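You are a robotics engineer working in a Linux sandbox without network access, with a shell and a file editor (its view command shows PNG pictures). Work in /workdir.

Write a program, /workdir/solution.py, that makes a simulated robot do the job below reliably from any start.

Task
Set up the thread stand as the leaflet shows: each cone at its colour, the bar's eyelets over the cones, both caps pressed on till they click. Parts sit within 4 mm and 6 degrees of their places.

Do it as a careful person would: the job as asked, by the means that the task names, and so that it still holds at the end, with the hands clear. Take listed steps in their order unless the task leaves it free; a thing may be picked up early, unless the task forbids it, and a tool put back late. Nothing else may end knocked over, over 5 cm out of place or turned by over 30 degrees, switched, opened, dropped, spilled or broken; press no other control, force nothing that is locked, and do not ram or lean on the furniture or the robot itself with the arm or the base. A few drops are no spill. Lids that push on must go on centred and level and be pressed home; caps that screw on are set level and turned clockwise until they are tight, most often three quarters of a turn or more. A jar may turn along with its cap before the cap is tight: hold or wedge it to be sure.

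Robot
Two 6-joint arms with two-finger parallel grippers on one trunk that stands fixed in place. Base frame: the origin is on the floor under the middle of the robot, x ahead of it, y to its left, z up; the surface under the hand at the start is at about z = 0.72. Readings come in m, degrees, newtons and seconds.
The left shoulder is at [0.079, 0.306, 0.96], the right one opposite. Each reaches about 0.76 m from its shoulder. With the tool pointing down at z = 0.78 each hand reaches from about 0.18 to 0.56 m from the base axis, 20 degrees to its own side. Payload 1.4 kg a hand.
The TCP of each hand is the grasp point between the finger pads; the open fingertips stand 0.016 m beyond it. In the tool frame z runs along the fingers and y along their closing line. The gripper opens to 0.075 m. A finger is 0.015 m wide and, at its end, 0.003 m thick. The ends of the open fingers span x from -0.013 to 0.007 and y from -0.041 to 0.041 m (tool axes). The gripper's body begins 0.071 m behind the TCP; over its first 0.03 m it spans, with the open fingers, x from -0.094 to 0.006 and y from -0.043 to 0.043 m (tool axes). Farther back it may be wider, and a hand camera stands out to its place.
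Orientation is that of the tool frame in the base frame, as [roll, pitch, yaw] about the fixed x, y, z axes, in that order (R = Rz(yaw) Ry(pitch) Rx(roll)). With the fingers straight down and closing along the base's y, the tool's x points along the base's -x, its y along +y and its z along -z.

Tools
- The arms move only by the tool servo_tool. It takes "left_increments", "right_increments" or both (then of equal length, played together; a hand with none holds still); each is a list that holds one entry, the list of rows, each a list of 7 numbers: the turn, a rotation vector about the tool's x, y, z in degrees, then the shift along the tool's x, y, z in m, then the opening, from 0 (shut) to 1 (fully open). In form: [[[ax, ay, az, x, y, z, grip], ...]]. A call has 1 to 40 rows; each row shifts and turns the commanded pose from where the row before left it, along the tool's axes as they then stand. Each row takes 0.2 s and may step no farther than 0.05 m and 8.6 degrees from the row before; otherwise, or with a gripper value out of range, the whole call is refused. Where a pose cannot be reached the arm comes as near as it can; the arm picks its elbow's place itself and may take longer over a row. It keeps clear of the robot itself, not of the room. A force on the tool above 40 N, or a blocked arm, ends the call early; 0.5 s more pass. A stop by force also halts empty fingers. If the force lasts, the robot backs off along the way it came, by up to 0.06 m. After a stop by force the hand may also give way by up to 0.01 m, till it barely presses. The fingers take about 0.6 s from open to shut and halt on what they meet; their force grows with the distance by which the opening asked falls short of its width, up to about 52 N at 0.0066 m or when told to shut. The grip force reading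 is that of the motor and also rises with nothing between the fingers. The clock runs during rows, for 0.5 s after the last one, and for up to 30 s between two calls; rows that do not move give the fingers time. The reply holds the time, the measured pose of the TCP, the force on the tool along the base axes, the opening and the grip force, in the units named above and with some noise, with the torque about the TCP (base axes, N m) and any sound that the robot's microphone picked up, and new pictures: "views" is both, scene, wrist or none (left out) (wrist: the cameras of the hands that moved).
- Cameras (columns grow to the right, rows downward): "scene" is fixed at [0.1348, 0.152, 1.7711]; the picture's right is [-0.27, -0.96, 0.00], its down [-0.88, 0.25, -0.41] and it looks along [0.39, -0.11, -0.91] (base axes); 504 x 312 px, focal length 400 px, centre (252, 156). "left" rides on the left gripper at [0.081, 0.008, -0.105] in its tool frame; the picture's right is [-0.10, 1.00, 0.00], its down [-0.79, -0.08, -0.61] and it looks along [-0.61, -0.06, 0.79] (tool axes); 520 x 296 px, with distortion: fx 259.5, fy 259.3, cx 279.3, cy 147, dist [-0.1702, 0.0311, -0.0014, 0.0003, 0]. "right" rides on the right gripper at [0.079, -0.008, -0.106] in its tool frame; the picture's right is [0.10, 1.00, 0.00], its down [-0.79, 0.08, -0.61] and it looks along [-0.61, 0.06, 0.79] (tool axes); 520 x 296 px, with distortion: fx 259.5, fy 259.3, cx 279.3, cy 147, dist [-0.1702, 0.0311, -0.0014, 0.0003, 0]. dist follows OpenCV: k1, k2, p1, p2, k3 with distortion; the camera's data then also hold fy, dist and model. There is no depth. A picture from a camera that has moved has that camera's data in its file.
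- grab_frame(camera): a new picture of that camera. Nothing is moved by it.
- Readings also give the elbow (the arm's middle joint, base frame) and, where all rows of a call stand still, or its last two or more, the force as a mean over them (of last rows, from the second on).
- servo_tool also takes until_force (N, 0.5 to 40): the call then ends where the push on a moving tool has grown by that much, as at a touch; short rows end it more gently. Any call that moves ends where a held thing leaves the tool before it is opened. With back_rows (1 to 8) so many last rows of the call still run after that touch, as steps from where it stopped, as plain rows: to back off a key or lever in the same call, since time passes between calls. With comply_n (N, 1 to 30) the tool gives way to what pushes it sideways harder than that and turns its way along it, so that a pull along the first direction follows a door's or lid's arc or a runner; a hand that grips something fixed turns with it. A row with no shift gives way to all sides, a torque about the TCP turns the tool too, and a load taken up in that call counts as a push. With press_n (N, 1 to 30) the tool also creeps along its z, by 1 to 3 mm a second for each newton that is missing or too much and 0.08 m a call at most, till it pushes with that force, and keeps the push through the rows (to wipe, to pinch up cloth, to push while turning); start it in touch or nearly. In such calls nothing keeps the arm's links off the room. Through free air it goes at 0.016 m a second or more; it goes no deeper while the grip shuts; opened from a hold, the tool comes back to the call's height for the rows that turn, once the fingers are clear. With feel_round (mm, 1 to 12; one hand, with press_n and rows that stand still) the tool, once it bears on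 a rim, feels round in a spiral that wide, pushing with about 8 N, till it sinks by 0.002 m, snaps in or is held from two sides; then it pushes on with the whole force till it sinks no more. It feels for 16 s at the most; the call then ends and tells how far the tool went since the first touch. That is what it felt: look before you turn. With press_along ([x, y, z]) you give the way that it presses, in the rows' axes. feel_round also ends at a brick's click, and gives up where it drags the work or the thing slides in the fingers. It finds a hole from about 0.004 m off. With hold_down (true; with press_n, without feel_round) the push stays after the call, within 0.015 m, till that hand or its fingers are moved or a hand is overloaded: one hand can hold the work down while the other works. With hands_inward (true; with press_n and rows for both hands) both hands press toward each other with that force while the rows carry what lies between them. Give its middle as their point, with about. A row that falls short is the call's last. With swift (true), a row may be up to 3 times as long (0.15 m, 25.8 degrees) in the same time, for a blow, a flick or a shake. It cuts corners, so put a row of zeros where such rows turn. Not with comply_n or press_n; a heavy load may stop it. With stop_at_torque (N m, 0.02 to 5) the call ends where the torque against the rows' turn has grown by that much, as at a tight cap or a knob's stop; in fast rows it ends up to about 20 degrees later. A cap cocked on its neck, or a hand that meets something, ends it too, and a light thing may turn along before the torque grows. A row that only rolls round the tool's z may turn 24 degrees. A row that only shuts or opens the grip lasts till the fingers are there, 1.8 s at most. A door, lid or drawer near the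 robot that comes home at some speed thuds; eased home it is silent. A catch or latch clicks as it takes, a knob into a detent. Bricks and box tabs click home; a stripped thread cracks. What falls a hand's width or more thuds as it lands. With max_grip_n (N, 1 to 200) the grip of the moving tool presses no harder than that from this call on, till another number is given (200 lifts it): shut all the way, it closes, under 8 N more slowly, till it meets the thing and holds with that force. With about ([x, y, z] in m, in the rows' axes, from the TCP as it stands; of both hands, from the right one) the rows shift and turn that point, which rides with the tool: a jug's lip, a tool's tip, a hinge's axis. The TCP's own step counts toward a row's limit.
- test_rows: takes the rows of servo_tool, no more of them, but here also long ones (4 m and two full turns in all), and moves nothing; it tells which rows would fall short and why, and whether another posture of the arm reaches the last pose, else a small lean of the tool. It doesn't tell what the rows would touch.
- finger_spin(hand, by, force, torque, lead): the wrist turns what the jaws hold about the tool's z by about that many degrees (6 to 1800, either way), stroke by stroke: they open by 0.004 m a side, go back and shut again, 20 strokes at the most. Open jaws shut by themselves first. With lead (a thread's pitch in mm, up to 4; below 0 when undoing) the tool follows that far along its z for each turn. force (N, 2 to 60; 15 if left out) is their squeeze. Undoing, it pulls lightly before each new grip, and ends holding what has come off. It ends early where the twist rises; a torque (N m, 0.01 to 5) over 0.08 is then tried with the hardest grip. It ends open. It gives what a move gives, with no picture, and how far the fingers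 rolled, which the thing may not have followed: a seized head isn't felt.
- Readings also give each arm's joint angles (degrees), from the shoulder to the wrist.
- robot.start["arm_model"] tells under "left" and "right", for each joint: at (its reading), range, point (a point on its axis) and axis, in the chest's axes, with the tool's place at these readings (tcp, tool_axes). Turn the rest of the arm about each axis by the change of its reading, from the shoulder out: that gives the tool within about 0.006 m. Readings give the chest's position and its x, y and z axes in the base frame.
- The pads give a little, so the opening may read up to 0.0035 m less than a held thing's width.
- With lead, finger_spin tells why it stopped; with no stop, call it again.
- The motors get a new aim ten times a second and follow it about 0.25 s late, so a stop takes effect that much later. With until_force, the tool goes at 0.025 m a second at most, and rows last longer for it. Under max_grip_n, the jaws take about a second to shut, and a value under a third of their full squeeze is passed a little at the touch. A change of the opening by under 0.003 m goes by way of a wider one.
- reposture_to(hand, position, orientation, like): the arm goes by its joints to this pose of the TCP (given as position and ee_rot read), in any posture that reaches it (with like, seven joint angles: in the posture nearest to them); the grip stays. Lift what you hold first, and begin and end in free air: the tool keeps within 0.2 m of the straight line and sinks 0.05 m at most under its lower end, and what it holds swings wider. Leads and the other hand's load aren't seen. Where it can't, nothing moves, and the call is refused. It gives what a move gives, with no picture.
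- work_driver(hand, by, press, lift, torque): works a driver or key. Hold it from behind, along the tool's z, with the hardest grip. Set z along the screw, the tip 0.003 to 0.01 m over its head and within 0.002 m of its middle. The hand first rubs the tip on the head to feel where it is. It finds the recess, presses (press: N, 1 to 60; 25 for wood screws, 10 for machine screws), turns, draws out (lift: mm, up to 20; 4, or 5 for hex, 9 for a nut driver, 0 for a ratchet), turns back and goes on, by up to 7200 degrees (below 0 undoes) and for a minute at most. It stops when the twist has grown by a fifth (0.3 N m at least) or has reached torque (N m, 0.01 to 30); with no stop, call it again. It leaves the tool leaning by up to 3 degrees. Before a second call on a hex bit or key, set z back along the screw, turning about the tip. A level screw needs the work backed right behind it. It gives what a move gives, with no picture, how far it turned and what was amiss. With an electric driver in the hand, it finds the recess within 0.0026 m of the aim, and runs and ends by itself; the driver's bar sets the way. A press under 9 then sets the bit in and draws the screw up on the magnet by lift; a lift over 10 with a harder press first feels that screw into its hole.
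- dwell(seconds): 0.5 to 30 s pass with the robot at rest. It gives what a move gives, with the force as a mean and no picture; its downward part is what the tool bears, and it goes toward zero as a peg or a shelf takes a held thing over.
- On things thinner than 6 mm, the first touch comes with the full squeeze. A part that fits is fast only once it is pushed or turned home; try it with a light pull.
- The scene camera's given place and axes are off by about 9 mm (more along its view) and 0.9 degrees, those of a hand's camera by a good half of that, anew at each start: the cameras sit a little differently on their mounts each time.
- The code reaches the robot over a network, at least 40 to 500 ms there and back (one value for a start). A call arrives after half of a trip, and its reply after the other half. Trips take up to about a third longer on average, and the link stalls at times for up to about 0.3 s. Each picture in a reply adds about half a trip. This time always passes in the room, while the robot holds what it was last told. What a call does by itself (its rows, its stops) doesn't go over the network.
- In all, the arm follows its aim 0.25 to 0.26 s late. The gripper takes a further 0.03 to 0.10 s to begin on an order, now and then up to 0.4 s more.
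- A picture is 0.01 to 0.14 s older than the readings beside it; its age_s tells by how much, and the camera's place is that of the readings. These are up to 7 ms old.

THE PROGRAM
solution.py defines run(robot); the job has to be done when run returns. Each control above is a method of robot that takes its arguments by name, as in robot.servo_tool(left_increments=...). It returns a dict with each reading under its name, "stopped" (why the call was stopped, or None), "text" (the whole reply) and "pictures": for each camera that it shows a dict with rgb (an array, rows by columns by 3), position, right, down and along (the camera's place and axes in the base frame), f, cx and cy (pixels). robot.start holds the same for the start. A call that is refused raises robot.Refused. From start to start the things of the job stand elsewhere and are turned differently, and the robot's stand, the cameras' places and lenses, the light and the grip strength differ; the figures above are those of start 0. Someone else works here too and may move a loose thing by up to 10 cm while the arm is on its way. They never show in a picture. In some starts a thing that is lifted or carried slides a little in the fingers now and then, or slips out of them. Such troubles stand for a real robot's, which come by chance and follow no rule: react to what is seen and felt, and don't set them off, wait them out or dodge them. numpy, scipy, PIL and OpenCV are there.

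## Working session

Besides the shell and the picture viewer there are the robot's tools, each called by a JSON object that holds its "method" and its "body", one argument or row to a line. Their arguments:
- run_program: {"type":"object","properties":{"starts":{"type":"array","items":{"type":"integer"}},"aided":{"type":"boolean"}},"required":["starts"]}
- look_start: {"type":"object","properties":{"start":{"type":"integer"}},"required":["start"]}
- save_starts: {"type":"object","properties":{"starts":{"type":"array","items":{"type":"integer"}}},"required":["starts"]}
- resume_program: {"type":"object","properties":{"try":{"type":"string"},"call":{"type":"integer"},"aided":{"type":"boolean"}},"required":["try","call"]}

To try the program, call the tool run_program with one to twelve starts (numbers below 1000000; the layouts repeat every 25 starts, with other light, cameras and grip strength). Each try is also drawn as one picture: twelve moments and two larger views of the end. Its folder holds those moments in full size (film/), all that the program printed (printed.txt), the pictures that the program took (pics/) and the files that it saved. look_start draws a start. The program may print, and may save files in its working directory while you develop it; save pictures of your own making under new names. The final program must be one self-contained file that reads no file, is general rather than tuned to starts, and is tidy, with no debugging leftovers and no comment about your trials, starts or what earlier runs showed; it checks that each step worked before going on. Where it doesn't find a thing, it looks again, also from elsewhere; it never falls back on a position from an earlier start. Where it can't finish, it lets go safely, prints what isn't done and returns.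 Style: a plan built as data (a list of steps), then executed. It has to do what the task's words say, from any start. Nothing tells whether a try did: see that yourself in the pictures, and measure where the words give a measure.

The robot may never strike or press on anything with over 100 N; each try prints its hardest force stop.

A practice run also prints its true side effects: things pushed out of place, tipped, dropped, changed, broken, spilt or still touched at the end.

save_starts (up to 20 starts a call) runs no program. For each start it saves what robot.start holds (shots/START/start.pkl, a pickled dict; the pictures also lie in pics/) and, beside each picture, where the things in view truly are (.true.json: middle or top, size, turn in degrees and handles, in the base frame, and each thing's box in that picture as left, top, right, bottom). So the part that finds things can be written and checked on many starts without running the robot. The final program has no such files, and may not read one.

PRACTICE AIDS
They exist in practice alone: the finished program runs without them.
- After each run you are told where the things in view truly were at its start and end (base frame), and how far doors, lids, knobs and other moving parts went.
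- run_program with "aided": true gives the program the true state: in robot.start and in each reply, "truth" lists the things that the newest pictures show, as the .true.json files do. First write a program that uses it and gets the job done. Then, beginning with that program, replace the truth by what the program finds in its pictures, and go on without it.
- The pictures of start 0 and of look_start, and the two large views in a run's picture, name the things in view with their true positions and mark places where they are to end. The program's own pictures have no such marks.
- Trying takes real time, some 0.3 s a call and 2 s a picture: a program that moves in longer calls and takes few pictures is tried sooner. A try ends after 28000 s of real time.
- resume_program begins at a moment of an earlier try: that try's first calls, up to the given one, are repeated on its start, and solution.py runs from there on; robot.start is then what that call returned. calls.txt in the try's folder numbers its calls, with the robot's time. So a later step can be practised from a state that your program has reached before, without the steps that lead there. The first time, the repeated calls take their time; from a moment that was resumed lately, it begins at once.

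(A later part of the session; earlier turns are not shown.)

View /workdir/v/a.png

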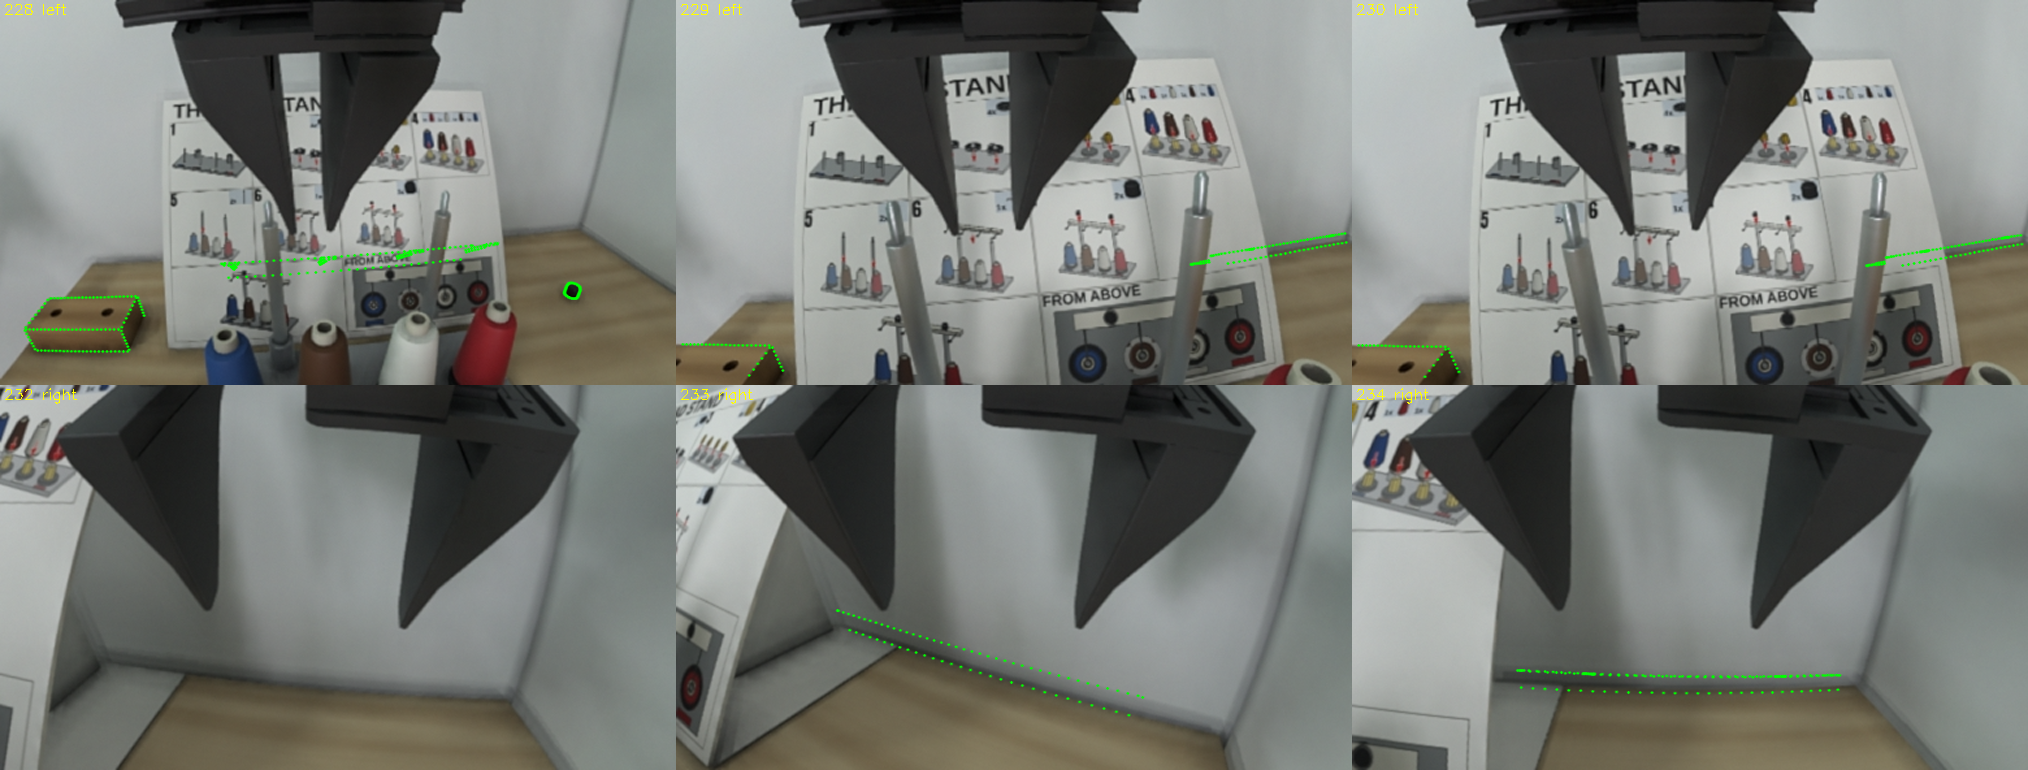

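```bash
cd /workdir; sed -n 1,340p src/b_shapes.py
```

```text
# ---------------------------------------------------------------- shapes (built in mm, kept in m)

class Shape:
    """A solid made of boxes and turned bodies, with the edges that a camera sees of it, running anticlockwise."""

    def __init__(self):
        self.points, self.tangents, self.faces, self.sharp = [], [], [], []
        self.boxes, self.frusta, self.flanks = [], [], []
        self.probes = []

    def edge(self, points, tangents, faces=np.zeros((2, 3)), sharp=True):
        """Edge points between two faces; one that isn't sharp shows only on the silhouette."""
        count = len(points)
        self.points += list(np.asarray(points) * MM)
        self.tangents += list(np.broadcast_to(tangents, (count, 3)))
        self.faces += list(np.broadcast_to(faces, (count, 2, 3)))
        self.sharp += [sharp] * count

    def line(self, a, b, count, **looks):
        a, b = np.array(a, float), np.array(b, float)
        self.edge(a + np.outer((np.arange(count) + 0.5) / count, b - a), (b - a) / norm(b - a), **looks)

    def rectangle(self, x0, x1, y0, y1, z, counts):
        corners = [(x0, y0, z), (x1, y0, z), (x1, y1, z), (x0, y1, z)]
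        for i in range(4):
            self.line(corners[i - 1], corners[i], counts[(i + 1) % 2])

    def box(self, low, high):
        self.boxes.append((np.array(low) * MM, np.array(high) * MM))

    def ring(self, middle, radius, count, slopes=((0, 0), (0, 0)), sharp=True):
        angle = (np.arange(count) + 0.5) * 2 * np.pi / count
        out = np.c_[np.cos(angle), np.sin(angle), 0 * angle]
        faces = np.stack([out * dz - UP * dr for dr, dz in slopes], 1)
        self.edge(np.array(middle) + radius * out, np.cross(UP, out), faces, sharp)

    def rod(self, a, b, radius_a, radius_b, count=0):
        """A frustum, with so many points on each of its two flanks."""
        frustum = np.r_[a, b, radius_a, radius_b] * MM
        self.frusta.append(frustum)
        self.flanks += [np.r_[frustum, (i + 0.5) / count] for i in range(count)]

    def lathe(self, x, y, profile, pitch, sharp=(), bare=()):
        """An upright turned body; its profile runs upward, and its points lie pitch apart."""
        steps = np.diff(np.r_[[(0, profile[0][1])], profile, [(0, profile[-1][1])]], axis=0)
        for i, (radius, z) in enumerate(profile):
            if i not in bare:
                self.ring((x, y, z), radius, max(6, round(2 * np.pi * radius / pitch)), steps[i:i + 2], i in sharp)
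        for (r0, z0), (r1, z1) in zip(profile, profile[1:]):
            if z1 > z0:
                self.rod((x, y, z0), (x, y, z1), r0, r1, round((z1 - z0) / pitch))

    def paint(self, colour, points):
        """Points that show this colour from any side."""
        self.probes.append((colour, np.array(points) * MM))

    def done(self):
        self.points, self.tangents = np.reshape(self.points, (-1, 3)), np.reshape(self.tangents, (-1, 3))
        self.faces, self.sharp = np.reshape(self.faces, (-1, 2, 3)), np.array(self.sharp, bool)
        self.frusta, self.flanks = np.reshape(self.frusta, (-1, 8)), np.reshape(self.flanks, (-1, 9))
        self.boxes = np.reshape(self.boxes, (-1, 2, 3))
        self.skin = np.concatenate([self.points] + [self.grazing(np.array(eye))[0]
                                                    for eye in ((9.0, 0.1, 1), (0.1, 9.0, 1))])
        self.hull = np.r_[np.zeros((1, 3)), self.skin[::max(1, len(self.skin) // 70)]]
        corners = np.r_[self.skin, self.boxes.reshape(-1, 3), self.frusta[:, :6].reshape(-1, 3)]
        self.low, self.high = corners.min(0), corners.max(0)
        self.middle = (self.low + self.high) / 2
        self.size = norm(corners - self.middle, axis=1).max()
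        return self

    def grazing(self, eye):
        """Where the sight lines from eye touch the flanks of the turned bodies."""
        a, b, ra, rb, share = np.split(self.flanks, [3, 6, 7, 8], 1)
        length = norm(b - a, axis=1, keepdims=True)
        axis = (b - a) / length
        height = ((eye - a) * axis).sum(1, keepdims=True)
        toward = eye - a - height * axis
        distance = norm(toward, axis=1, keepdims=True) + 1e-9
        cosine = (ra + (rb - ra) * height / length) / distance
        ok = np.tile(np.abs(cosine[:, 0]) < 0.95, 2)
        side = np.sqrt(np.maximum(1 - cosine ** 2, 0)) * np.cross(axis, toward)
        out = np.stack([cosine * toward + side, cosine * toward - side]) / distance
        along = b - a + (rb - ra) * out
        return (a + ra * out + share * along).reshape(-1, 3)[ok], (along / length * [[[1]], [[-1]]]).reshape(-1, 3)[ok]

    def edges(self, eye):
        """The edge points that are seen from eye, and their tangents."""
        facing = np.einsum('nfk,nk->nf', self.faces, eye - self.points) >= 0
        shown = (facing.sum(1) == 1) | (facing.all(1) & self.sharp)
        points, tangents = self.grazing(eye)
        points, tangents = np.r_[self.points[shown], points], np.r_[self.tangents[shown], tangents]
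        free = ~self.hides(eye, points, -0.3 * MM)
        return points[free], tangents[free]

    def cylindrical(self, points):
        """For each frustum: the points' heights along it and offsets from its axis, and its length."""
        a, b = self.frusta[:, None, :3], self.frusta[:, None, 3:6]
        length = norm(b - a, axis=2)
        axis = (b - a) / length[..., None]
        height = ((points - a) * axis).sum(2)
        return height, points - a - height[..., None] * axis, length

    def hides(self, eye, points, margin):
        """Which of the points lie behind the solid, grown by margin."""
        hidden = np.zeros(len(points), bool)
        sight = eye - points + 1e-12
        for low, high in self.boxes:
            a, b = (low - margin - points) / sight, (high + margin - points) / sight
            hidden |= np.minimum(a, b).max(1, initial=0) < np.maximum(a, b).min(1, initial=1)
        height, offset, length = self.cylindrical(points)
        eye_height, eye_offset, _ = self.cylindrical(eye[None])
        climb, drift = eye_height - height + 1e-12, eye_offset - offset
        a, b = (-margin - height) / climb, (length + margin - height) / climb
        first, last = np.maximum(np.minimum(a, b), 0), np.minimum(np.maximum(a, b), 1)
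        taper = (self.frusta[:, 7:8] - self.frusta[:, 6:7]) / length
        radius, growth = self.frusta[:, 6:7] + margin + taper * height, taper * climb
        square = (drift ** 2).sum(2) - growth ** 2
        linear = (offset * drift).sum(2) - radius * growth
        constant = (offset ** 2).sum(2) - radius ** 2
        nearest = np.clip(-linear / np.maximum(square, 1e-12), first, last)
        least = np.min([(square * t + 2 * linear) * t + constant for t in (first, last, nearest)], 0)
        return hidden | ((first < last) & (least < 0)).any(0)

    def distance(self, points):
        """How far the points lie outside the solid."""
        height, offset, length = self.cylindrical(points)
        radius = self.frusta[:, 6:7] + (self.frusta[:, 7:8] - self.frusta[:, 6:7]) * np.clip(height / length, 0, 1)
        radial, axial = norm(offset, axis=2) - radius, np.abs(height - length / 2) - length / 2
        gaps = [np.stack([radial, axial, radial * 0 - 1], -1)]
        gaps += [np.maximum(low - points, points - high)[None] for low, high in self.boxes]
        gaps = np.concatenate(gaps)
        return (norm(np.maximum(gaps, 0), axis=2) + np.minimum(gaps.max(2), 0)).min(0)


SPINDLES = (112.5, 37.5, -37.5, -112.5)
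SOCKETS = (75.0, -75.0)
SOCKET_X, LABEL_X = 55.7, -34.8
PLATE, PAD, SOCKET_TOP, SPINDLE_TOP = 14.0, 8.0, 46.8, 81.6
SHOULDER, MAST_TOP, BAR = 164.6, 185.6, 11.8
THREADS = ('blue', 'brown', 'white', 'red')


def base_shape():
    shape = Shape()
    shape.box((-42.2, -149.7, 0), (71, 149.7, PLATE - 0.6))
    shape.rectangle(-42.2, 71, -149.7, 149.7, PLATE - 0.6, (20, 50))
    for y in SPINDLES:
        shape.rectangle(LABEL_X - 4.4, LABEL_X + 4.4, y - 17.9, y + 17.9, PLATE + 0.1, (3, 10))
        shape.lathe(0, y, [(4, PLATE), (4, 78.3), (1.7, SPINDLE_TOP)], 5, bare=(0, 1))
    for y in SOCKETS:
        shape.lathe(SOCKET_X, y, [(12.4, PLATE), (12.4, SOCKET_TOP)], 4, sharp=(1,))
        shape.ring((SOCKET_X, y, SOCKET_TOP), 6.85, 14)
    shape.paint('plate', [(x, y, PLATE) for x in (-30, -10, 20) for y in (-140, -75, 0, 75, 140)])
    shape.paint('vivid', [(LABEL_X, y + dy, PLATE) for y in SPINDLES for dy in (-10, 0, 10)])
    return shape.done()


def pad_shape():
    shape = Shape()
    shape.lathe(0, 0, [(25.8, 0.1), (25.8, 7.4)], 2.5)
    shape.ring((0, 0, 7.4), 5.6, 10)
    shape.paint('black', [(17 * np.cos(a), 17 * np.sin(a), 4) for a in np.arange(8) * np.pi / 4])
    return shape.done()


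def holder_shape():
    shape = Shape()
    shape.lathe(0, 0, [(13.45, 0), (12.8, 21.6), (9.8, 29.9)], 2, sharp=(2,))
    shape.ring((0, 0, 29.9), 4.3, 12)
    shape.paint('yellow', [(x, y, 12) for x in (-5, 5) for y in (-5, 5)] + [(0, 0, 6), (0, 0, 18)])
    return shape.done()


def cone_shape(colour):
    shape = Shape()
    shape.lathe(0, 0, [(18.3, 0), (25.4, 10.8), (18, 80.6), (14.7, 84.4), (9.6, 84.4), (8.95, 93.8)], 3.5, sharp=(4, 5))
    shape.ring((0, 0, 93.8), 5.8, 14)
    shape.paint(colour, [(x, y, z) for x in (-8, 8) for y in (-8, 8) for z in (16, 36, 56)])
    return shape.done()


MAST = np.array([(6.85, 0), (6.85, SHOULDER), (3.4, SHOULDER), (3.4, 183), (1.4, MAST_TOP)])
END_FOR_END = shift(MAST_TOP * MM * UP) @ turn(X, np.pi)
RACK_SEATS = [(0, 36, 4), (0, -36, 4)]


def rack_shape(masts):
    """The wooden block that the masts stand in."""
    shape = Shape()
    shape.box((-30, -65, 0), (30, 65, 36))
    shape.rectangle(-30, 30, -65, 65, 36, (8, 24))
    for a in (-1, 1):
        shape.line((30 * a, -65 * a, 0), (30 * a, 65 * a, 0), 24, faces=[(a, 0, 0), -UP], sharp=False)
        for b in (-1, 1):
            shape.line((30 * a, 65 * b, 0), (30 * a, 65 * b, 36), 7, faces=[(a, 0, 0), (0, b, 0)])
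    shape.paint('wood', [(x, y, 22) for x in (-14, 14) for y in (-50, -15, 15, 50)])
    for x, y, z in RACK_SEATS[:masts]:
        shape.lathe(x, y, MAST + (0, z), 4, bare=(2, 3))
    return shape.done()


def mast_shape():
    shape = Shape()
    shape.lathe(0, 0, MAST, 3, bare=(2, 3))
    shape.paint('steel', [(0, 0, z) for z in range(60, 161, 20)])
    return shape.done()


def bar_shape():
    shape = Shape()
    shape.box((-11, -125, 0), (11, 125, 11.6))
    shape.rectangle(-11, 11, -125, 125, 11.6, (5, 40))
    for a in (-1, 1):
        shape.line((11 * a, -125 * a, 0), (11 * a, 125 * a, 0), 30, faces=[(a, 0, 0), -UP], sharp=False)
    for y in SOCKETS:
        shape.ring((0, y, 11.6), 4.05, 14)
    for y in SPINDLES:
        shape.rod((-12, y, 6.2), (-48, y, 6.2), 1.1, 1.1, 7)
        shape.lathe(-56, y, [(5.9, 5.85), (5.9, 6.55)], 4)
    shape.paint('white', [(0, y, 8) for y in (-118, -95, -50, -25, 0, 25, 50, 95, 118)])
    return shape.done()


def cap_shape():
    shape = Shape()
    shape.lathe(0, 0, [(9.6, 0), (9.7, 11), (8.6, 14.3), (5.5, 16)], 1.6)
    shape.paint('black', [(x, y, 8) for x in (-3, 3) for y in (-3, 3)])
    return shape.done()


def leaflet_shape():
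    """The leaning card, and the space under it that no hand gets into."""
    shape = Shape()
    shape.box((0, -211, -8), (305, 211, 0))
    shape.box((0, -150, -260), (305, 150, 0))
    for y in (-210, 210):
        shape.line((15, y, 0), (285, y, 0), 34)
    return shape.done()


def boxes_shape(*boxes):
    shape = Shape()
    for low, high in boxes:
        shape.box(low, high)
    return shape.done()


def resting(shape, pitch):
    """The shape's pose on a level surface, pitched by so many degrees, with its middle over the origin."""
    pose = turn(Y, pitch * DEG) @ shift(-shape.middle[2] * UP)
    return raised(pose, -apply(pose, shape.skin)[:, 2].min())


CONES = tuple(colour + ' cone' for colour in THREADS)
RACKS = ('rack', 'rack with one mast', 'rack with two masts')
OBLONG = ('bar', *RACKS)
SHAPES = {
    'base': base_shape(), 'pad': pad_shape(), 'holder': holder_shape(), 'mast': mast_shape(),
    'bar': bar_shape(), 'cap': cap_shape(),
    **{cone: cone_shape(colour) for cone, colour in zip(CONES, THREADS)},
    **{rack: rack_shape(masts) for masts, rack in enumerate(RACKS)},
    'leaflet': leaflet_shape(),
    'walls': boxes_shape(((-600, -700, -100), (400, -502, 600)), ((288, -700, -100), (400, 700, 600)),
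                         ((-250, 490, -100), (400, 700, 350))),
}
PITCHES = {'holder': (0, 91.7, 180), 'mast': (0, 90), 'cap': (0, 90, 180), **dict.fromkeys(CONES, (0, 96))}
STANCES = {kind: [resting(shape, pitch) for pitch in PITCHES.get(kind, (0,))]
           for kind, shape in SHAPES.items() if len(shape.skin)}
SLANTS = {kind: [resting(SHAPES[kind], pitch) for pitch in pitches]
          for kind, pitches in {'pad': (25, 60), 'holder': (30, 60, 120, 150), 'cap': (45, 135),
                                'bar': (-45, -18, 18, 45),
                                **dict.fromkeys(CONES, (35, 70, 120))}.items()}
LEDGES = {'bar': (PLATE, SOCKET_TOP, PLATE + PAD + 93.8)}  # it may also drop onto the sockets or the cones
LEAFLET_PLACES = shift([(0.089, y * MM, 0) for y in range(-50, 51)]) @ turn(Y, -60 * DEG)
TABLE_TOP = np.array([(-0.195, -0.502), (0.288, 0.41)])
PLATE_AREA = np.array([(-0.057, -0.165), (0.092, 0.165)])

# Brightness and hues against the table's: the middle and the half width.
COLOURS = {
    'plate': ((0.05, -0.15, -0.32), (0.3, 0.05, 0.08)),
    'black': ((-1.15, -0.15, -0.32), (0.35, 0.08, 0.12)),
    'yellow': ((-0.4, 0.06, 1.15), (0.5, 0.12, 0.5)),
    'blue': ((-0.5, -0.46, -0.9), (0.45, 0.16, 0.28)),
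    'brown': ((-0.85, 0.16, 0.04), (0.4, 0.11, 0.17)),
    'white': ((0.2, -0.11, -0.24), (0.4, 0.05, 0.09)),
    'red': ((-0.7, 0.95, 0.15), (0.45, 0.35, 0.2)),
    'wood': ((-0.08, 0.08, 0.11), (0.42, 0.07, 0.1)),
    'steel': ((0.0, -0.06, -0.17), (0.4, 0.09, 0.18)),
}

# One finger's corners in the tool frame, y counted from its pad.
FINGER = np.array([(-54.9, 2.7, -40.7), (-17.85, 0.15, 0.75), (-4.5, 0.1, 15.7), (6.2, 0, 15.6),
                   (6.75, 2.7, 15.9), (6.9, 7.45, -11.6), (7.15, 23.2, -49.8)])
FINGER_ROOT = np.array([(7.5, 24, -60), (0, 28, -75), (-90, 20, -75), (-90, 4, -70)])
PALM = np.array([(7, -50, -56), (7, 50, -56), (7, 70, -100), (7, -70, -100)])


def both_fingers(corners, opening):
    return [(corners + (0, opening / 2 / MM, 0)) * (1, side, 1) for side in (1, -1)]


def fingers_shape(opening):
    shape = Shape()
    for corners, way in zip(both_fingers(FINGER, opening), (1, -1)):
        for a, b, count in zip(corners, corners[1:], (10, 8, 4, 2, 10, 14)):
            shape.line(*[a + 0.06 * (b - a), b - 0.06 * (b - a)][::way], count)
    return shape.done()


def beads(path, radius):
    return [(*p, radius) for a, b in zip(path, path[1:]) for p in np.linspace(a, b, int(norm(b - a) / 11) + 2)]


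@functools.cache
def hand_balls(opening):
    """Balls (x, y, z, radius) that fill the gripper and its camera, in the tool frame."""
    balls = []
    for corners in both_fingers(np.r_[FINGER, FINGER_ROOT], opening):
        for path in ((2, 1, 0, 10), (3, 4, 5, 6, 7, 8), (2, 5), (1, 6), (3, 1)):
            balls += beads(corners[list(path)], 0)
    balls += beads(np.array([(-93, 42, -72), (5, 42, -72), (5, -42, -72), (-93, -42, -72)]), 1)
    balls += [(x, y, -85, 14) for x in (-80, -56, -32, -8) for y in (-32, 0, 32)]
    balls += [(-44, 0, -125, 38), (-44, 0, -166, 42), (80, 0, -106, 19), (50, 0, -112, 8), (20, 0, -118, 8)]
    return np.unique(np.round(balls, 1), axis=0) * MM


COARSE_HAND = np.array([(0, 0, -10, 42), (-40, 0, -70, 65), (-44, 0, -150, 50), (80, 0, -106, 25)]) * MM


@functools.cache
def hand_shape(opening):
    """The gripper as it hides things from the other hand's camera."""
    half = opening / 2 / MM
    return boxes_shape(((-18, -half - 8, -12), (7, half + 8, 16)), ((-55, -half - 20, -42), (7, half + 20, -12)),
                       ((-94, -half - 28, -200), (7, half + 28, -42)), ((7, -20, -125), (98, 20, -88)))
```

```bash
cd /workdir; cat src/c_see.py; cat ck.py; cat harness.py
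```

```text
# ---------------------------------------------------------------- pictures

Fit = namedtuple('Fit', 'pose weight pull score count')
SWELL = 0.3  # pixels by which blur may move a whole outline out or in


def merit(fit):
    return (fit.score - 0.35) * fit.count


def direction_of(normals):
    """The nearest of the eight directions that edges are sorted by."""
    return np.round(bearing(normals) / (np.pi / 8)).astype(int) % 8


class Picture:
    """One picture of a hand camera. All points given to it are in the camera's own frame."""

    def __init__(self, data):
        self.rgb = data['rgb'].astype(np.float32)
        self.size = np.array(self.rgb.shape[1::-1])
        self.focal = np.array([data['f'], data.get('fy', data['f'])])
        self.centre = np.array([data['cx'], data['cy']])
        self.lens = np.array(data.get('dist', np.zeros(5)), float)
        self.masked = np.zeros(self.rgb.shape[:2], np.uint8)
        self.maps = {}
        self.tint = None

    def pixels(self, points):
        depth = np.maximum(points[..., 2], 1e-3)
        x, y = points[..., 0] / depth, points[..., 1] / depth
        k1, k2, p1, p2, k3 = self.lens
        r2 = x * x + y * y
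        radial = 1 + r2 * (k1 + r2 * (k2 + r2 * k3))
        bent = np.stack([x * radial + 2 * p1 * x * y + p2 * (r2 + 2 * x * x),
                         y * radial + 2 * p2 * x * y + p1 * (r2 + 2 * y * y)], -1)
        return np.clip(bent * self.focal + self.centre, -9999, 9999)

    def cells(self, pixels, border=3):
        """Rows and columns of the pixels, and which of them show the room."""
        ok = ((pixels > border) & (pixels < self.size - 1 - border)).all(-1)
        index = np.where(ok[..., None], pixels, 0).round().astype(int)
        return index[..., 1], index[..., 0], ok & (self.masked[index[..., 1], index[..., 0]] == 0)

    def mask(self, points):
        cv2.fillConvexPoly(self.masked, cv2.convexHull(self.pixels(points).round().astype(np.int32)), 1)

    def mask_gripper(self, tool, opening):
        for corners in both_fingers(np.r_[FINGER, FINGER_ROOT], opening) + [PALM]:
            rim = np.concatenate([np.linspace(a, b, 5) for a, b in zip(corners, np.roll(corners, -1, 0))])
            cv2.fillPoly(self.masked, [self.pixels(apply(tool, rim * MM)).round().astype(np.int32)], 1)
        self.masked = cv2.dilate(self.masked, np.ones((5, 5), np.uint8))

    def outline(self, shape, pose, blockers=(), anywhere=False):
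        """The shape's edge points that are in sight, with their pixels and their normals in the picture."""
        points, tangents = shape.edges(place_of(inverse(pose)))
        seen = apply(pose, points)
        pixels = self.pixels(seen)
        ok = (seen[:, 2] > 0.02) & (self.cells(pixels)[2] | anywhere) & self.unblocked(seen, blockers)
        along = self.pixels(apply(pose, points[ok] + 1e-4 * tangents[ok])) - pixels[ok]
        return points[ok], pixels[ok], unit(along[:, ::-1] * (-1, 1))

    @staticmethod
    def unblocked(points, blockers):
        free = np.ones(len(points), bool)
        for shape, pose, margin in blockers:
            back = inverse(pose)
            free &= ~shape.hides(place_of(back), apply(back, points), margin)
        return free

    def slopes(self, pose, points, normals):
        """How far the edge points move along their normals for a twist of the shape."""
        moved = self.pixels(apply(pose, points + 1e-5 * np.r_[np.zeros((1, 3)), np.eye(3)][:, None]))
        slope = ((moved[1:] - moved[0]) * normals).sum(2).T / 1e-5
        return np.c_[slope, np.cross(points, slope)]

    def steps_across(self, pixels, normals, reach):
        """The places and heights of the colour steps along each normal."""
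        offsets = np.arange(-reach - 2, reach + 2.01, 0.5)
        grid = (pixels[:, None, None] + offsets[:, None, None] * normals[:, None, None]
                + np.array([-1, 0, 1])[:, None] * (normals[:, ::-1] * (1, -1))[:, None, None])
        values = cv2.remap(self.rgb, grid.reshape(len(pixels), -1, 2).astype(np.float32), None,
                           cv2.INTER_CUBIC, borderMode=cv2.BORDER_REPLICATE)
        values = values.reshape(len(pixels), -1, 3, 3).mean(2)
        height = norm(values[:, 3:] - values[:, :-3], axis=2)
        before, here, after = height[:, :-2], height[:, 1:-1], height[:, 2:]
        peak = (here > before) & (here >= after)
        finer = 0.25 * (before - after) / np.minimum(before - 2 * here + after, -1e-6)
        return offsets[1:-4] + 0.75 + np.where(peak, finer, 0), np.where(peak, here, 0)

    def fit(self, shape, expected, doubt, blockers=(), start=None, slack=3.0):
        """Draws the shape's outline onto the picture's edges, from slack pixels off."""
        pose = expected if start is None else start
        for width in [w for w in (4.0, 2.5, 1.6) if w <= slack] + [1.1, 0.7]:
            points, pixels, normals = self.outline(shape, pose, blockers)
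            if len(points) < 6:
                return Fit(pose, np.zeros((6, 6)), np.zeros(6), 0.0, 0)
            offsets, heights = self.steps_across(pixels, normals, np.ceil(2.5 * width))
            strength = np.minimum(heights / 12, 1) ** 2 * np.sqrt(np.minimum(heights / 40, 1))
            slopes, home, step = self.slopes(pose, points, normals), to_twist(inverse(pose) @ expected), np.zeros(6)
            for _ in range(4):
                belief = strength * np.exp(-0.5 * ((offsets - (slopes @ step)[:, None]) / width) ** 2)
                total = belief.sum(1)
                trust = total / (total + 0.15)
                swelling = trust @ slopes / (trust.sum() + (width / SWELL) ** 2)
                weighted = (slopes - swelling).T * trust / width ** 2
                weight, pull = weighted @ slopes, weighted @ ((belief * offsets).sum(1) / (total + 1e-9))
                step = home + doubt @ np.linalg.solve(np.eye(6) + weight @ doubt, pull - weight @ home)
            pose = pose @ from_twist(step)
        return Fit(pose, weight, pull - weight @ step, trust.mean(), len(trust))

    def edge_map(self, blur):
        """For eight directions, how near each pixel lies to an edge across that direction."""
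        if blur not in self.maps:
            smooth = cv2.GaussianBlur(self.rgb, (0, 0), 0.8)
            gx, gy = cv2.Sobel(smooth, cv2.CV_32F, 1, 0) / 8, cv2.Sobel(smooth, cv2.CV_32F, 0, 1) / 8
            xx, xy, yy = (gx * gx).sum(2), (gx * gy).sum(2), (gy * gy).sum(2)
            strength = np.minimum(np.sqrt(xx + yy) / 10, 1) * (self.masked == 0)
            angle = 0.5 * np.arctan2(2 * xy, xx - yy)
            layers = [(strength * np.cos(angle - k * np.pi / 8) ** 8).astype(np.float32) for k in range(8)]
            self.maps[blur] = np.array([cv2.GaussianBlur(cv2.dilate(layer, np.ones((blur, blur), np.uint8)),
                                                         (0, 0), blur / 3) for layer in layers])
        return self.maps[blur]

    def straight_edges(self):
        """For each long straight edge, the rays through its two ends."""
        ends = cv2.createLineSegmentDetector().detect(self.rgb.mean(2).astype(np.uint8))[0].reshape(-1, 2, 2)
        flat = cv2.undistortPoints((ends.reshape(-1, 1, 2) - self.centre) / self.focal, np.eye(3), self.lens)
        rays = unit(np.insert(flat.reshape(-1, 2, 2), Z, 1, 2))
        return rays[(norm(ends[:, 0] - ends[:, 1], axis=1) > 18) & self.cells(ends.mean(1))[2]]

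    def edge_scores(self, shape, typical, poses, blur, blockers=()):
        """How well the outline, as it looks at a typical pose, meets edges at each of the poses."""
        points, _, normals = self.outline(shape, typical, blockers, anywhere=True)
        every = max(1, len(points) // 70)
        direction = direction_of(normals[::every])
        rows, columns, ok = self.cells(self.pixels(apply(poses, points[::every])))
        return ((self.edge_map(blur)[direction, rows, columns] - 0.35) * ok).sum(1) / max(1, len(direction))

    def step_scores(self, shape, typical, poses, blockers):
        """Like edge_scores, for an outline between two plain areas; thin printed lines don't count."""
        points, _, normals = self.outline(shape, typical, blockers)
        pixels, logs = self.pixels(apply(poses, points)), np.log(cv2.medianBlur(self.rgb, 5) + 6)
        sides = [self.cells(pixels + side * normals) for side in (-2, 2)]
        steps = norm(logs[sides[0][:2]] - logs[sides[1][:2]], axis=-1) * sides[0][2] * sides[1][2]
        return np.sqrt(np.minimum(steps, 0.4)).sum(-1)

    def search(self, shape, expected, doubt, blockers=(), start=None, within=None, draws=1500, tries=3):
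        """Like fit, for a shape whose place is known too roughly for that."""
        start = expected if start is None else start
        steps = np.random.default_rng(0).multivariate_normal(np.zeros(6), doubt if within is None else within,
                                                             draws, method='eigh', check_valid='ignore')
        scores = self.edge_scores(shape, start, start @ from_twist(steps), 5, blockers)
        fits = [self.fit(shape, expected, doubt, blockers, start @ from_twist(steps[i]))
                for i in np.argsort(-scores)[:tries]]
        return max(fits, key=merit)

    def features(self):
        """Brightness and two hues for each pixel, as logarithms."""
        if 'features' not in self.maps:
            logs = np.log(cv2.GaussianBlur(self.rgb, (0, 0), 0.7) + 6)
            self.maps['features'] = logs @ np.array([[1 / 3, 1, 0.5], [1 / 3, -1, 0.5], [1 / 3, 0, -1]], np.float32)
        return self.maps['features']

    def colour_map(self, colour):
        """How much each pixel looks like the colour, measured against the table's."""
        if colour not in self.maps:
            if colour == 'vivid':
                self.maps[colour] = np.max([self.colour_map(c) for c in THREADS], 0)
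            else:
                middle, width = COLOURS[colour]
                off = np.maximum(np.abs(self.features() - self.tint - middle) / width - 1, 0)
                self.maps[colour] = np.exp(-2 * (off ** 2).sum(2))
        return self.maps[colour]

    def colour_scores(self, shape, poses, blockers=()):
        """The share of the shape's painted points that show their colour, and the share in sight."""
        scores, shares = [], []
        for colour, points in shape.probes:
            seen = apply(poses, points)
            rows, columns, ok = self.cells(self.pixels(seen))
            ok &= self.unblocked(seen.reshape(-1, 3), blockers).reshape(ok.shape)
            scores.append((self.colour_map(colour)[rows, columns] * ok).sum(-1) / np.maximum(ok.sum(-1), 1))
            shares.append(ok.mean(-1))
        return np.mean(scores, 0), np.mean(shares, 0)

exec(open("/workdir/dev.py").read())
class _OldGrip:
    def __new__(c, *a): return Grip(*(a[:7] + a[8:] if len(a) == 9 else a))
class _U(pickle.Unpickler):
    def persistent_load(s, i): return None if i == 'robot' else _OldGrip if i == 'class Grip' else globals()[i[6:]]
def ck(run,n):
    J=_U(open(glob.glob(f'/workdir/runs/{run}*/ck/{n}.pkl')[0],'rb')).load(); S=J.scene
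    for t in [t for t in S.things if t.kind=='trunk']: S.remove(t)
    if not hasattr(S,'leaflet'): S.leaflet=[t for t in S.things if t.kind=='leaflet'][0]; S.leaflet_votes=-100*np.abs(place_of(LEAFLET_PLACES)[:,Y]); S.leaflet.local=LEAFLET_PLACES[50]
    J.watch=None
    return J

# ======== development harness (not part of the final program)
import pickle, os, sys, time, traceback, glob
np.set_printoptions(suppress=True, linewidth=170, precision=2)
class _Log:
    def __init__(s, robot): s.r = robot; s.start = robot.start; s.Refused = robot.Refused; s.log = [('start', {}, robot.start)]
    def __getattr__(s, n):
        f = getattr(s.r, n)
        def g(**k):
            try: r = f(**k)
            except s.Refused as e: _say(None, 'REFUSED', n, e); raise
            s.log.append((n, k, r))
            if r.get('stopped'): _say(None, 'STOPPED', r['stopped'])
            for l in r['text'].split('\n'):
                if any(w in l.lower() for w in ('sound', 'click', 'thud', 'heard', 'fell short', 'microphone')): _say(None, 'TEXT', l)
            return r
        return g
class _P(pickle.Pickler):
    def persistent_id(s, o):
        if isinstance(o, _Log): return 'robot'
        if isinstance(o, type) and o.__name__ in globals() and globals()[o.__name__] is o: return 'class ' + o.__name__
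class _OldGrip:
    def __new__(c, *a): return Grip(*(a[:7] + a[8:] if len(a) == 9 else a))
class _U(pickle.Unpickler):
    def persistent_load(s, i): return _G['robot'] if i == 'robot' else _OldGrip if i == 'class Grip' else globals()[i[6:]]
_G = dict(base=0, views=[], notes=[])
def _n(): return _G['base'] + len(_G['robot'].log) - 1
def _say(self, *w): print(_n(), *w, file=_G['out'], flush=True)
def _checkpoint(self):
    os.makedirs('ck', exist_ok=True); r = self.mover.reply; self.mover.reply = {k: v for k, v in r.items() if k != 'pictures'}
    with open('ck/%d.pkl' % _n(), 'wb') as f: _P(f).dump(self)
    _say(None, 'CHECKPOINT t=%.0f real=%.0f' % (r['time'], time.time() - _G['t0']))
_see = Scene.see
def _see2(self, arm, data, *a, **k):
    _G['notes'] = []; v = _see(self, arm, data, *a, **k)
    _G['views'].append(dict(n=_n(), side=arm.side, data=data, camera=arm.camera.pose.copy(), mount=arm.camera.local.copy(), opening=arm.opening, notes=_G['notes'],
        things=[(t.kind, t.pose.copy(), v.get(t), isinstance(t.parent, Arm), t.seat is not None) for t in self.things]))
    bad = [n for n in _G['notes'] if n[3] >= 0 and n[5] in [id(t) for t, x in v.items() if x is False]]
    if bad: _say(None, '   misses', [n[:5] for n in bad])
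    return v
Scene.see = _see2; Job.say = Scene.say = _say; Job.checkpoint = _checkpoint
Scene.note = lambda s, t, f, b, sh: _G['notes'].append((t.kind, round(float(f.score), 2), f.count, round(float(b), 1), round(sh, 2), id(t)))
def _patch(job):
    S = job.scene; job.watch = None
    for t in [t for t in S.things if t.kind == 'trunk']: S.remove(t)
    if not hasattr(S, 'leaflet'):
        S.leaflet = [t for t in S.things if t.kind == 'leaflet'][0]; S.leaflet_votes = -100 * np.abs(place_of(LEAFLET_PLACES)[:, Y]); S.leaflet.local = LEAFLET_PLACES[50]
    for a in job.scene.arms:
        if not hasattr(a, 'rest'): a.rest = a.true_frames(REST * (np.sign(a.root[1, 3]), 1, 1, 1, 1, 1))
def _which(start):
    number = os.getcwd().split('start')[-1].split('_')[0]
    for f in sorted(glob.glob('/workdir/runs/*_start%s/out.txt' % number))[::-1]:
        run = f.split('/')[-2]
        if run < '031': continue
        for l in open(f):
            w = l.split()
            if len(w) > 2 and w[1] == 'CHECKPOINT' and abs(float(w[2][2:]) - start['time']) < 3:
                r = _U(open('/workdir/runs/%s/ck/%s.pkl' % (run, w[0]), 'rb')).load().mover.reply
                if all(np.abs(np.subtract(r[k], start[k])).max() < 0.3 for k in ('left_joint angles', 'right_joint angles')):
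                    print('resumed', run, w[0], r['time'], start['time']); return run, int(w[0])
    assert start['time'] < 1, 'no checkpoint'
def run(robot):
    global RESUME
    robot = _G['robot'] = _Log(robot); _G['out'] = open('out.txt', 'w'); _G['t0'] = time.time()
    try:
        if RESUME == 'auto': RESUME = _which(robot.start)
        if RESUME:
            _G['base'] = RESUME[1]; job = _U(open('/workdir/runs/%s/ck/%d.pkl' % RESUME, 'rb')).load()
            _patch(job)
        else: job = Job(robot)
        job.work()
    except BaseException as e:
        traceback.print_exc(file=_G['out']); print('ENDED BY', repr(e)[:200])
    finally:
        pickle.dump([(n, k, {a: b for a, b in r.items() if a != 'pictures' or i == 0}) for i, (n, k, r) in enumerate(robot.log)], open('log.pkl', 'wb'))
        pickle.dump(_G['views'], open('views.pkl', 'wb')); _say(None, 'END real=%.0f' % (time.time() - _G['t0'])); _G['out'].close()
```

```bash
cd /workdir; cp final_v9.py solution.py; for s in 165 166 171 170 172; do echo "=== $s"; awk '/FORCED DROP (bar|mast)/{f=1} f' runs/036_start$s/out.txt | grep -v "held True\|watched True\|grasp off\|aim \|engage\|lower\|opening" | cut -c1-200 | head -60; done
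```

```text
=== 165
226 FORCED DROP bar 0.48 [  5.43 135.17 155.59]
226 mishap in fit: forced
226 MISHAP forced
228 CHECKPOINT t=796 real=1095
228 seek bar [0.57 0.08 0.76]
229 look at [0.57 0.08 0.74] left 0 [0.5  0.21 0.96]
230 look at [0.57 0.08 0.74] left 60 [0.38 0.02 0.93]
232 look at [0.57 0.08 0.74] left -60 [0.58 0.32 0.85]
234 view (0.36, -0.13, 0.97, 30, 0) []
235 look at [ 0.58 -0.    0.75] right -30 [ 0.4  -0.15  0.98]
236 look at [ 0.58 -0.    0.75] right 40 [ 0.54 -0.22  0.9 ]
236 found True [(array([ 0.57, -0.02,  0.76]), np.float64(45.01733487908955), np.int64(2))]
236 CHECKPOINT t=932 real=1485
237 END real=1519
=== 166
164 FORCED DROP mast 0.36 [ 97.33 273.19  83.06]
164 mishap in fit: forced
164 MISHAP forced
166 CHECKPOINT t=577 real=748
166 seek mast [0.6  0.29 0.9 ]
173 fallen [0.6  0.3  0.81] [0.03 0.02 1.  ] 17.02107904798849 [1.22 2.08 2.74 8.06 2.93 0.  ]
175 look at [0.6  0.3  0.82] left -30 [0.45 0.35 0.97]
175 close True 0 [0.59 0.3  0.81] [ 0.02 -0.01  1.  ]
176 look at [0.6  0.3  0.82] left 40 [0.46 0.22 0.97]
176 close True 0 [0.59 0.3  0.81] [-0.  0.  1.]
176 found True [(array([0.66, 0.37, 0.82]), np.float64(0.16498048591141262), 41), (array([0.59, 0.3 , 0.81]), np.float64(0.02929869009035934), 4)]
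176 CHECKPOINT t=624 real=837
176 == ('mast', 0) direct left (0, 0, 148) cost 0.05 tilt 50 [0.66 0.37 0.72] lean 0
184 watch [ 0.52 -0.07  0.88] 0.3244071892030087 [-4.06  2.38 36.52]
194 inspect [True, True]
194 seated True [ 0.11  0.07  0.19 -0.02  0.04 -0.  ]
194 CHECKPOINT t=675 real=914
194 == ('mast', 1) direct left (0, 0, 148) cost 0.07 tilt 50 [0.59 0.3  0.72] lean 0
201 watch [ 0.5  -0.17  0.84] 0.2676325909736302 [-4.52 -0.29 37.27]
209 inspect [True, True]
209 seated True [ 0.28 -0.06 -0.01 -0.11  0.05 -0.  ]
209 CHECKPOINT t=720 real=981
209 == ('bar', 0) ('relay', array([0.43, 0.21, 0.72]), np.float64(0.0)) left (0, 0, 8.5) cost 0.97 tilt 25 [0.35 0.03 0.72] lean 0
219 CHECKPOINT t=759 real=1042
219 == ('bar', 0) direct left (-31, 37.5, 7.6) cost 0.53 tilt 30 [0.43 0.21 0.72] lean 0
225 FORCED DROP bar 0.77 [ 13.    22.22 219.39]
225 mishap in fit: forced
225 MISHAP forced
227 CHECKPOINT t=784 real=1134
227 == ('bar', 0) direct left (-31, 37.5, 7.6) cost 1.93 tilt 85 [ 0.58 -0.01  0.74] lean 52
229    misses [('white cone', 0.55, 49, 1.7, 0.56), ('bar', 0.54, 22, 5.7, -1), ('bar', 0.6, 24, 16.6, -1), ('bar', 0.46, 31, 1.2, 0.19)]
230 MISHAP the bar is not where it was
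230 CHECKPOINT t=810 real=1186
230 seek bar [ 0.57 -0.    0.77]
232 look at [ 0.57 -0.    0.74] right 0 [ 0.35 -0.08  0.97]
233 look at [ 0.76 -0.24  0.74] right -30 [ 0.54 -0.26  0.9 ]
234 look at [ 0.76 -0.24  0.74] right 40 [ 0.55 -0.3   0.9 ]
235 look at [ 0.57 -0.    0.74] right 60 [ 0.36 -0.08  0.89]
236 look at [ 0.46 -0.03  0.88] right -30 [ 0.27 -0.07  1.07]
237 look at [ 0.46 -0.03  0.88] right 40 [ 0.38 -0.2   1.07]
239 look at [0.58 0.08 0.74] left -30 [0.43 0.11 0.97]
240 look at [0.58 0.08 0.74] left 40 [0.5  0.25 0.93]
240    misses [('bar', 0.54, 144, 0.4, 0.66)]
242 view (0.36, -0.13, 0.97, 30, 0) []
244 look at [0.58 0.01 0.74] left -30 [0.43 0.18 0.98]
245 look at [0.58 0.01 0.74] left 40 [0.43 0.18 0.98]
245 found True [(array([0.59, 0.07, 0.84]), np.float64(33.85245512034717), np.int64(2))]
245 CHECKPOINT t=987 real=1613
245 seek bar [0.59 0.07 0.84]
246 look at [0.59 0.07 0.74] left 0 [0.42 0.14 1.01]
247 look at [0.58 0.04 0.75] left -30 [0.48 0.2  0.94]
248 look at [0.58 0.04 0.75] left 40 [ 0.4  -0.01  0.94]
248    misses [('bar', 0.44, 79, 1.4, 0.57)]
249 look at [0.59 0.07 0.74] left 60 [0.42 0.14 1.02]
250 look at [0.58 0.04 0.75] left -30 [0.48 0.2  0.94]
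251 look at [0.58 0.04 0.75] left 40 [ 0.39 -0.    0.94]
251 found True [(array([0.57, 0.05, 0.76]), np.float64(57.74967695189387), np.int64(3))]
251 CHECKPOINT t=1096 real=1882
252 END real=1911
=== 171
239 FORCED DROP bar 0.73 [ 14.66  22.87 220.55]
239 mishap in fit: forced
239 MISHAP forced
241 CHECKPOINT t=1010 real=1668
241 seek bar [0.59 0.04 0.84]
242 look at [0.59 0.04 0.74] left 0 [0.46 0.23 0.98]
243 look at [0.59 0.04 0.74] left 60 [0.37 0.11 0.97]
244 look at [0.56 0.05 0.78] left -30 [0.41 0.16 0.97]
245 look at [0.56 0.05 0.78] left 40 [0.4  0.22 1.01]
245 found True [(array([0.57, 0.03, 0.76]), np.float64(45.05125539082102), np.int64(2))]
245 CHECKPOINT t=1097 real=1845
246 END real=1881
=== 170
157 FORCED DROP mast 0.49 [ 84.33 135.46  80.75]
157 mishap in fit: forced
157 MISHAP forced
159 CHECKPOINT t=580 real=719
159 seek mast [0.58 0.15 0.89]
166 fallen [0.57 0.11 0.74] [ 0.04  0.99 -0.12] 7.279002169539299 [2.35 1.54 2.57 0.5  0.06 0.25]
168 look at [0.57 0.11 0.74] left -30 [0.45 0.21 0.96]
168 orient [0.57 0.11 0.74] [ 0.04  0.99 -0.12] 35.73561012661824 32.36232024049947
168 close True 0 [0.58 0.11 0.74] [ 0.07  0.99 -0.1 ]
169 look at [0.57 0.11 0.74] left 40 [0.44 0.19 0.95]
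169 orient [0.58 0.11 0.74] [ 0.07  0.99 -0.1 ] 25.965772638994213 34.48980238025666
169 close True 0 [0.58 0.11 0.74] [-0.04 -0.99  0.13]
169 found True [(array([0.6 , 0.36, 0.82]), np.float64(0.24014371138357346), 37), (array([0.58, 0.11, 0.74]), np.float64(82.25058908885413), 4)]
169 CHECKPOINT t=630 real=808
169 == ('mast', 1) direct right (0, 0, 145) cost 2.96 tilt 30 [0.58 0.2  0.73] lean 82
171 orient [0.58 0.11 0.74] [-0.04 -0.99  0.13] 61.1131268324992 53.801118636949
172 orient [0.58 0.1  0.74] [-0.02 -0.99  0.11] 57.602663067968564 46.47826818249575
172 MISHAP the way to the mast is not free
172 CHECKPOINT t=678 real=1011
172 == ('mast', 1) ('relay', array([0.35, 0.2 , 0.73]), np.float64(90.0)) left (0, 0, 10) cost 3.74 tilt 110 [0.57 0.2  0.73] lean 84
174 orient [0.58 0.11 0.74] [ 0.06 -0.99  0.11] 41.46527846258388 42.00483839993948
175 orient [0.58 0.1  0.74] [-0.02 -0.99  0.11] 39.190675923872284 36.91428940473754
176 MISHAP a place is out of reach
178 CHECKPOINT t=737 real=1209
178 seek mast [0.58 0.1  0.74]
185 fallen [0.6  0.12 0.74] [ 0.03  1.   -0.01] 12.947872874227901 [2.81 2.51 3.96 1.53 1.69 0.46]
187 look at [0.6  0.13 0.74] left -30 [0.47 0.23 0.89]
187 orient [0.6  0.12 0.74] [ 0.03  1.   -0.01] 8.779650276366862 40.29598525532964
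187 close True 0 [0.59 0.12 0.73] [-0.01 -1.    0.01]
188 look at [0.6  0.13 0.74] left 40 [0.43 0.03 0.93]
188 orient [0.59 0.12 0.73] [-0.01 -1.    0.01] 30.02560812870412 28.18931523337939
188 close True 0 [0.59 0.12 0.73] [-0.02 -1.    0.01]
188 found True [(array([0.61, 0.35, 0.82]), np.float64(0.27571434438437675), 43), (array([0.59, 0.12, 0.73]), np.float64(89.5371208893585), 4)]
188 CHECKPOINT t=789 real=1310
188 == ('mast', 0) direct left (0, 0, 148) cost 0.02 tilt 50 [0.61 0.35 0.72] lean 0
194 watch [ 0.51 -0.08  0.89] 0.3280094589547375 [-1.22  0.28 38.94]
206 inspect [True, True]
206 seated True [ 0.01 -0.07 -0.01  0.04  0.18  0.  ]
206 CHECKPOINT t=868 real=1527
206 seek mast [0.59 0.12 0.73]
214 fallen [0.6  0.13 0.74] [0.02 1.   0.01] 12.504708833890074 [3.12 2.7  4.04 1.44 0.78 0.41]
216 look at [0.6  0.13 0.74] left -30 [0.47 0.27 0.93]
216 orient [0.6  0.13 0.74] [0.02 1.   0.01] 25.504144685610783 25.373059705847055
216 close True 0 [0.6  0.13 0.74] [0.02 1.   0.01]
217 look at [0.6  0.13 0.74] left 40 [0.44 0.03 0.93]
217 orient [0.6  0.13 0.74] [0.02 1.   0.01] 30.497175670563696 21.302289793714976
217 close True 0 [0.6  0.13 0.73] [-0.06  0.99  0.1 ]
217 found True [(array([0.6 , 0.13, 0.73]), np.float64(84.16911594742584), 4)]
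217 CHECKPOINT t=954 real=1750
218 END real=1863
=== 172
160 FORCED DROP mast 0.62 [ 77.51 112.17  87.78]
160 mishap in fit: forced
160 MISHAP forced
162 CHECKPOINT t=609 real=767
162 seek mast [0.53 0.13 0.9 ]
169 fallen [0.55 0.08 0.75] [ 0.1   0.99 -0.07] 3.9141861582046547 [1.55 0.71 0.63 0.03 0.68 0.33]
171 look at [0.53 0.13 0.74] left 0 [0.46 0.26 0.96]
172 look at [0.53 0.13 0.74] left 60 [0.47 0.02 0.92]
173 look at [0.53 0.13 0.74] left -60 [0.46 0.26 0.96]
175 view (0.36, -0.13, 0.97, 30, 0) ['mast']
176 view (0.4, -0.04, 0.93, 25, 5) ['mast']
177 view (0.46, -0.3, 0.92, 0, 10) ['mast']
178 view (0.33, -0.33, 0.94, -25, 0) ['mast']
179 view (0.33, -0.29, 0.97, 0, -5) ['mast']
180 view (0.36, 0.15, 0.99, -25, 0) ['mast']
181 view (0.42, 0.15, 0.98, 25, 25) ['mast']
182 view (0.42, 0.3, 0.99, 5, 20) ['mast']
183 view (0.3, 0.33, 0.98, 20, 5) ['mast']
184 view (0.31, 0.29, 1.02, 0, 0) ['mast']
185 view (0.52, -0.36, 0.9, -12, 25) ['mast']
186 view (0.52, -0.28, 0.9, 8, 25) ['mast']
187 view (0.4, -0.37, 0.9, 12, 0) ['mast']
188 view (0.27, -0.2, 0.92, 0, -10) ['mast']
190 view (0.48, 0.33, 0.98, -10, 20) ['mast']
191 view (0.27, 0.2, 0.98, 0, -10) ['mast']
192 view (0.38, 0.36, 0.98, -20, 0) ['mast']
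192 found False [(array([0.55, 0.38, 0.82]), np.float64(0.17988135907038058), 37)]
192 CHECKPOINT t=741 real=948
192 == ('mast', 0) direct left (0, 0, 148) cost 0.02 tilt 50 [0.55 0.38 0.72] lean 0
198 watch [ 0.53 -0.05  0.83] 0.26863942734268786 [-2.18  1.78 37.24]
212 inspect [True, True]
212 seated True [0.12 0.14 0.53 0.05 0.09 0.  ]
212 CHECKPOINT t=806 real=1080
212 seek mast None
220 fallen [0.55 0.09 0.75] [ 0.04 -1.   -0.04] 3.7384007550901526 [1.14 0.02 0.95 0.75 0.68 0.2 ]
221 view (0.36, -0.13, 0.97, 30, 0) ['mast']
222 view (0.4, -0.04, 0.93, 25, 5) ['mast']
223 view (0.46, -0.3, 0.92, 0, 10) ['mast']
224 view (0.33, -0.33, 0.94, -25, 0) ['mast']
225 view (0.33, -0.29, 0.97, 0, -5) ['mast']
226 view (0.36, 0.15, 0.99, -25, 0) ['mast']
227 view (0.42, 0.15, 0.98, 25, 25) ['mast']
228 view (0.42, 0.3, 0.99, 5, 20) ['mast']
229 view (0.3, 0.33, 0.98, 20, 5) ['mast']
230 view (0.31, 0.29, 1.02, 0, 0) ['mast']
231 view (0.52, -0.36, 0.9, -12, 25) ['mast']
232 view (0.52, -0.28, 0.9, 8, 25) ['mast']
233 view (0.4, -0.37, 0.9, 12, 0) ['mast']
234 view (0.27, -0.2, 0.92, 0, -10) ['mast']
236 view (0.48, 0.33, 0.98, -10, 20) ['mast']
237 view (0.27, 0.2, 0.98, 0, -10) ['mast']
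238 view (0.38, 0.36, 0.98, -20, 0) ['mast']
238 found False []
238 CHECKPOINT t=910 real=1248
239 END real=1251
```

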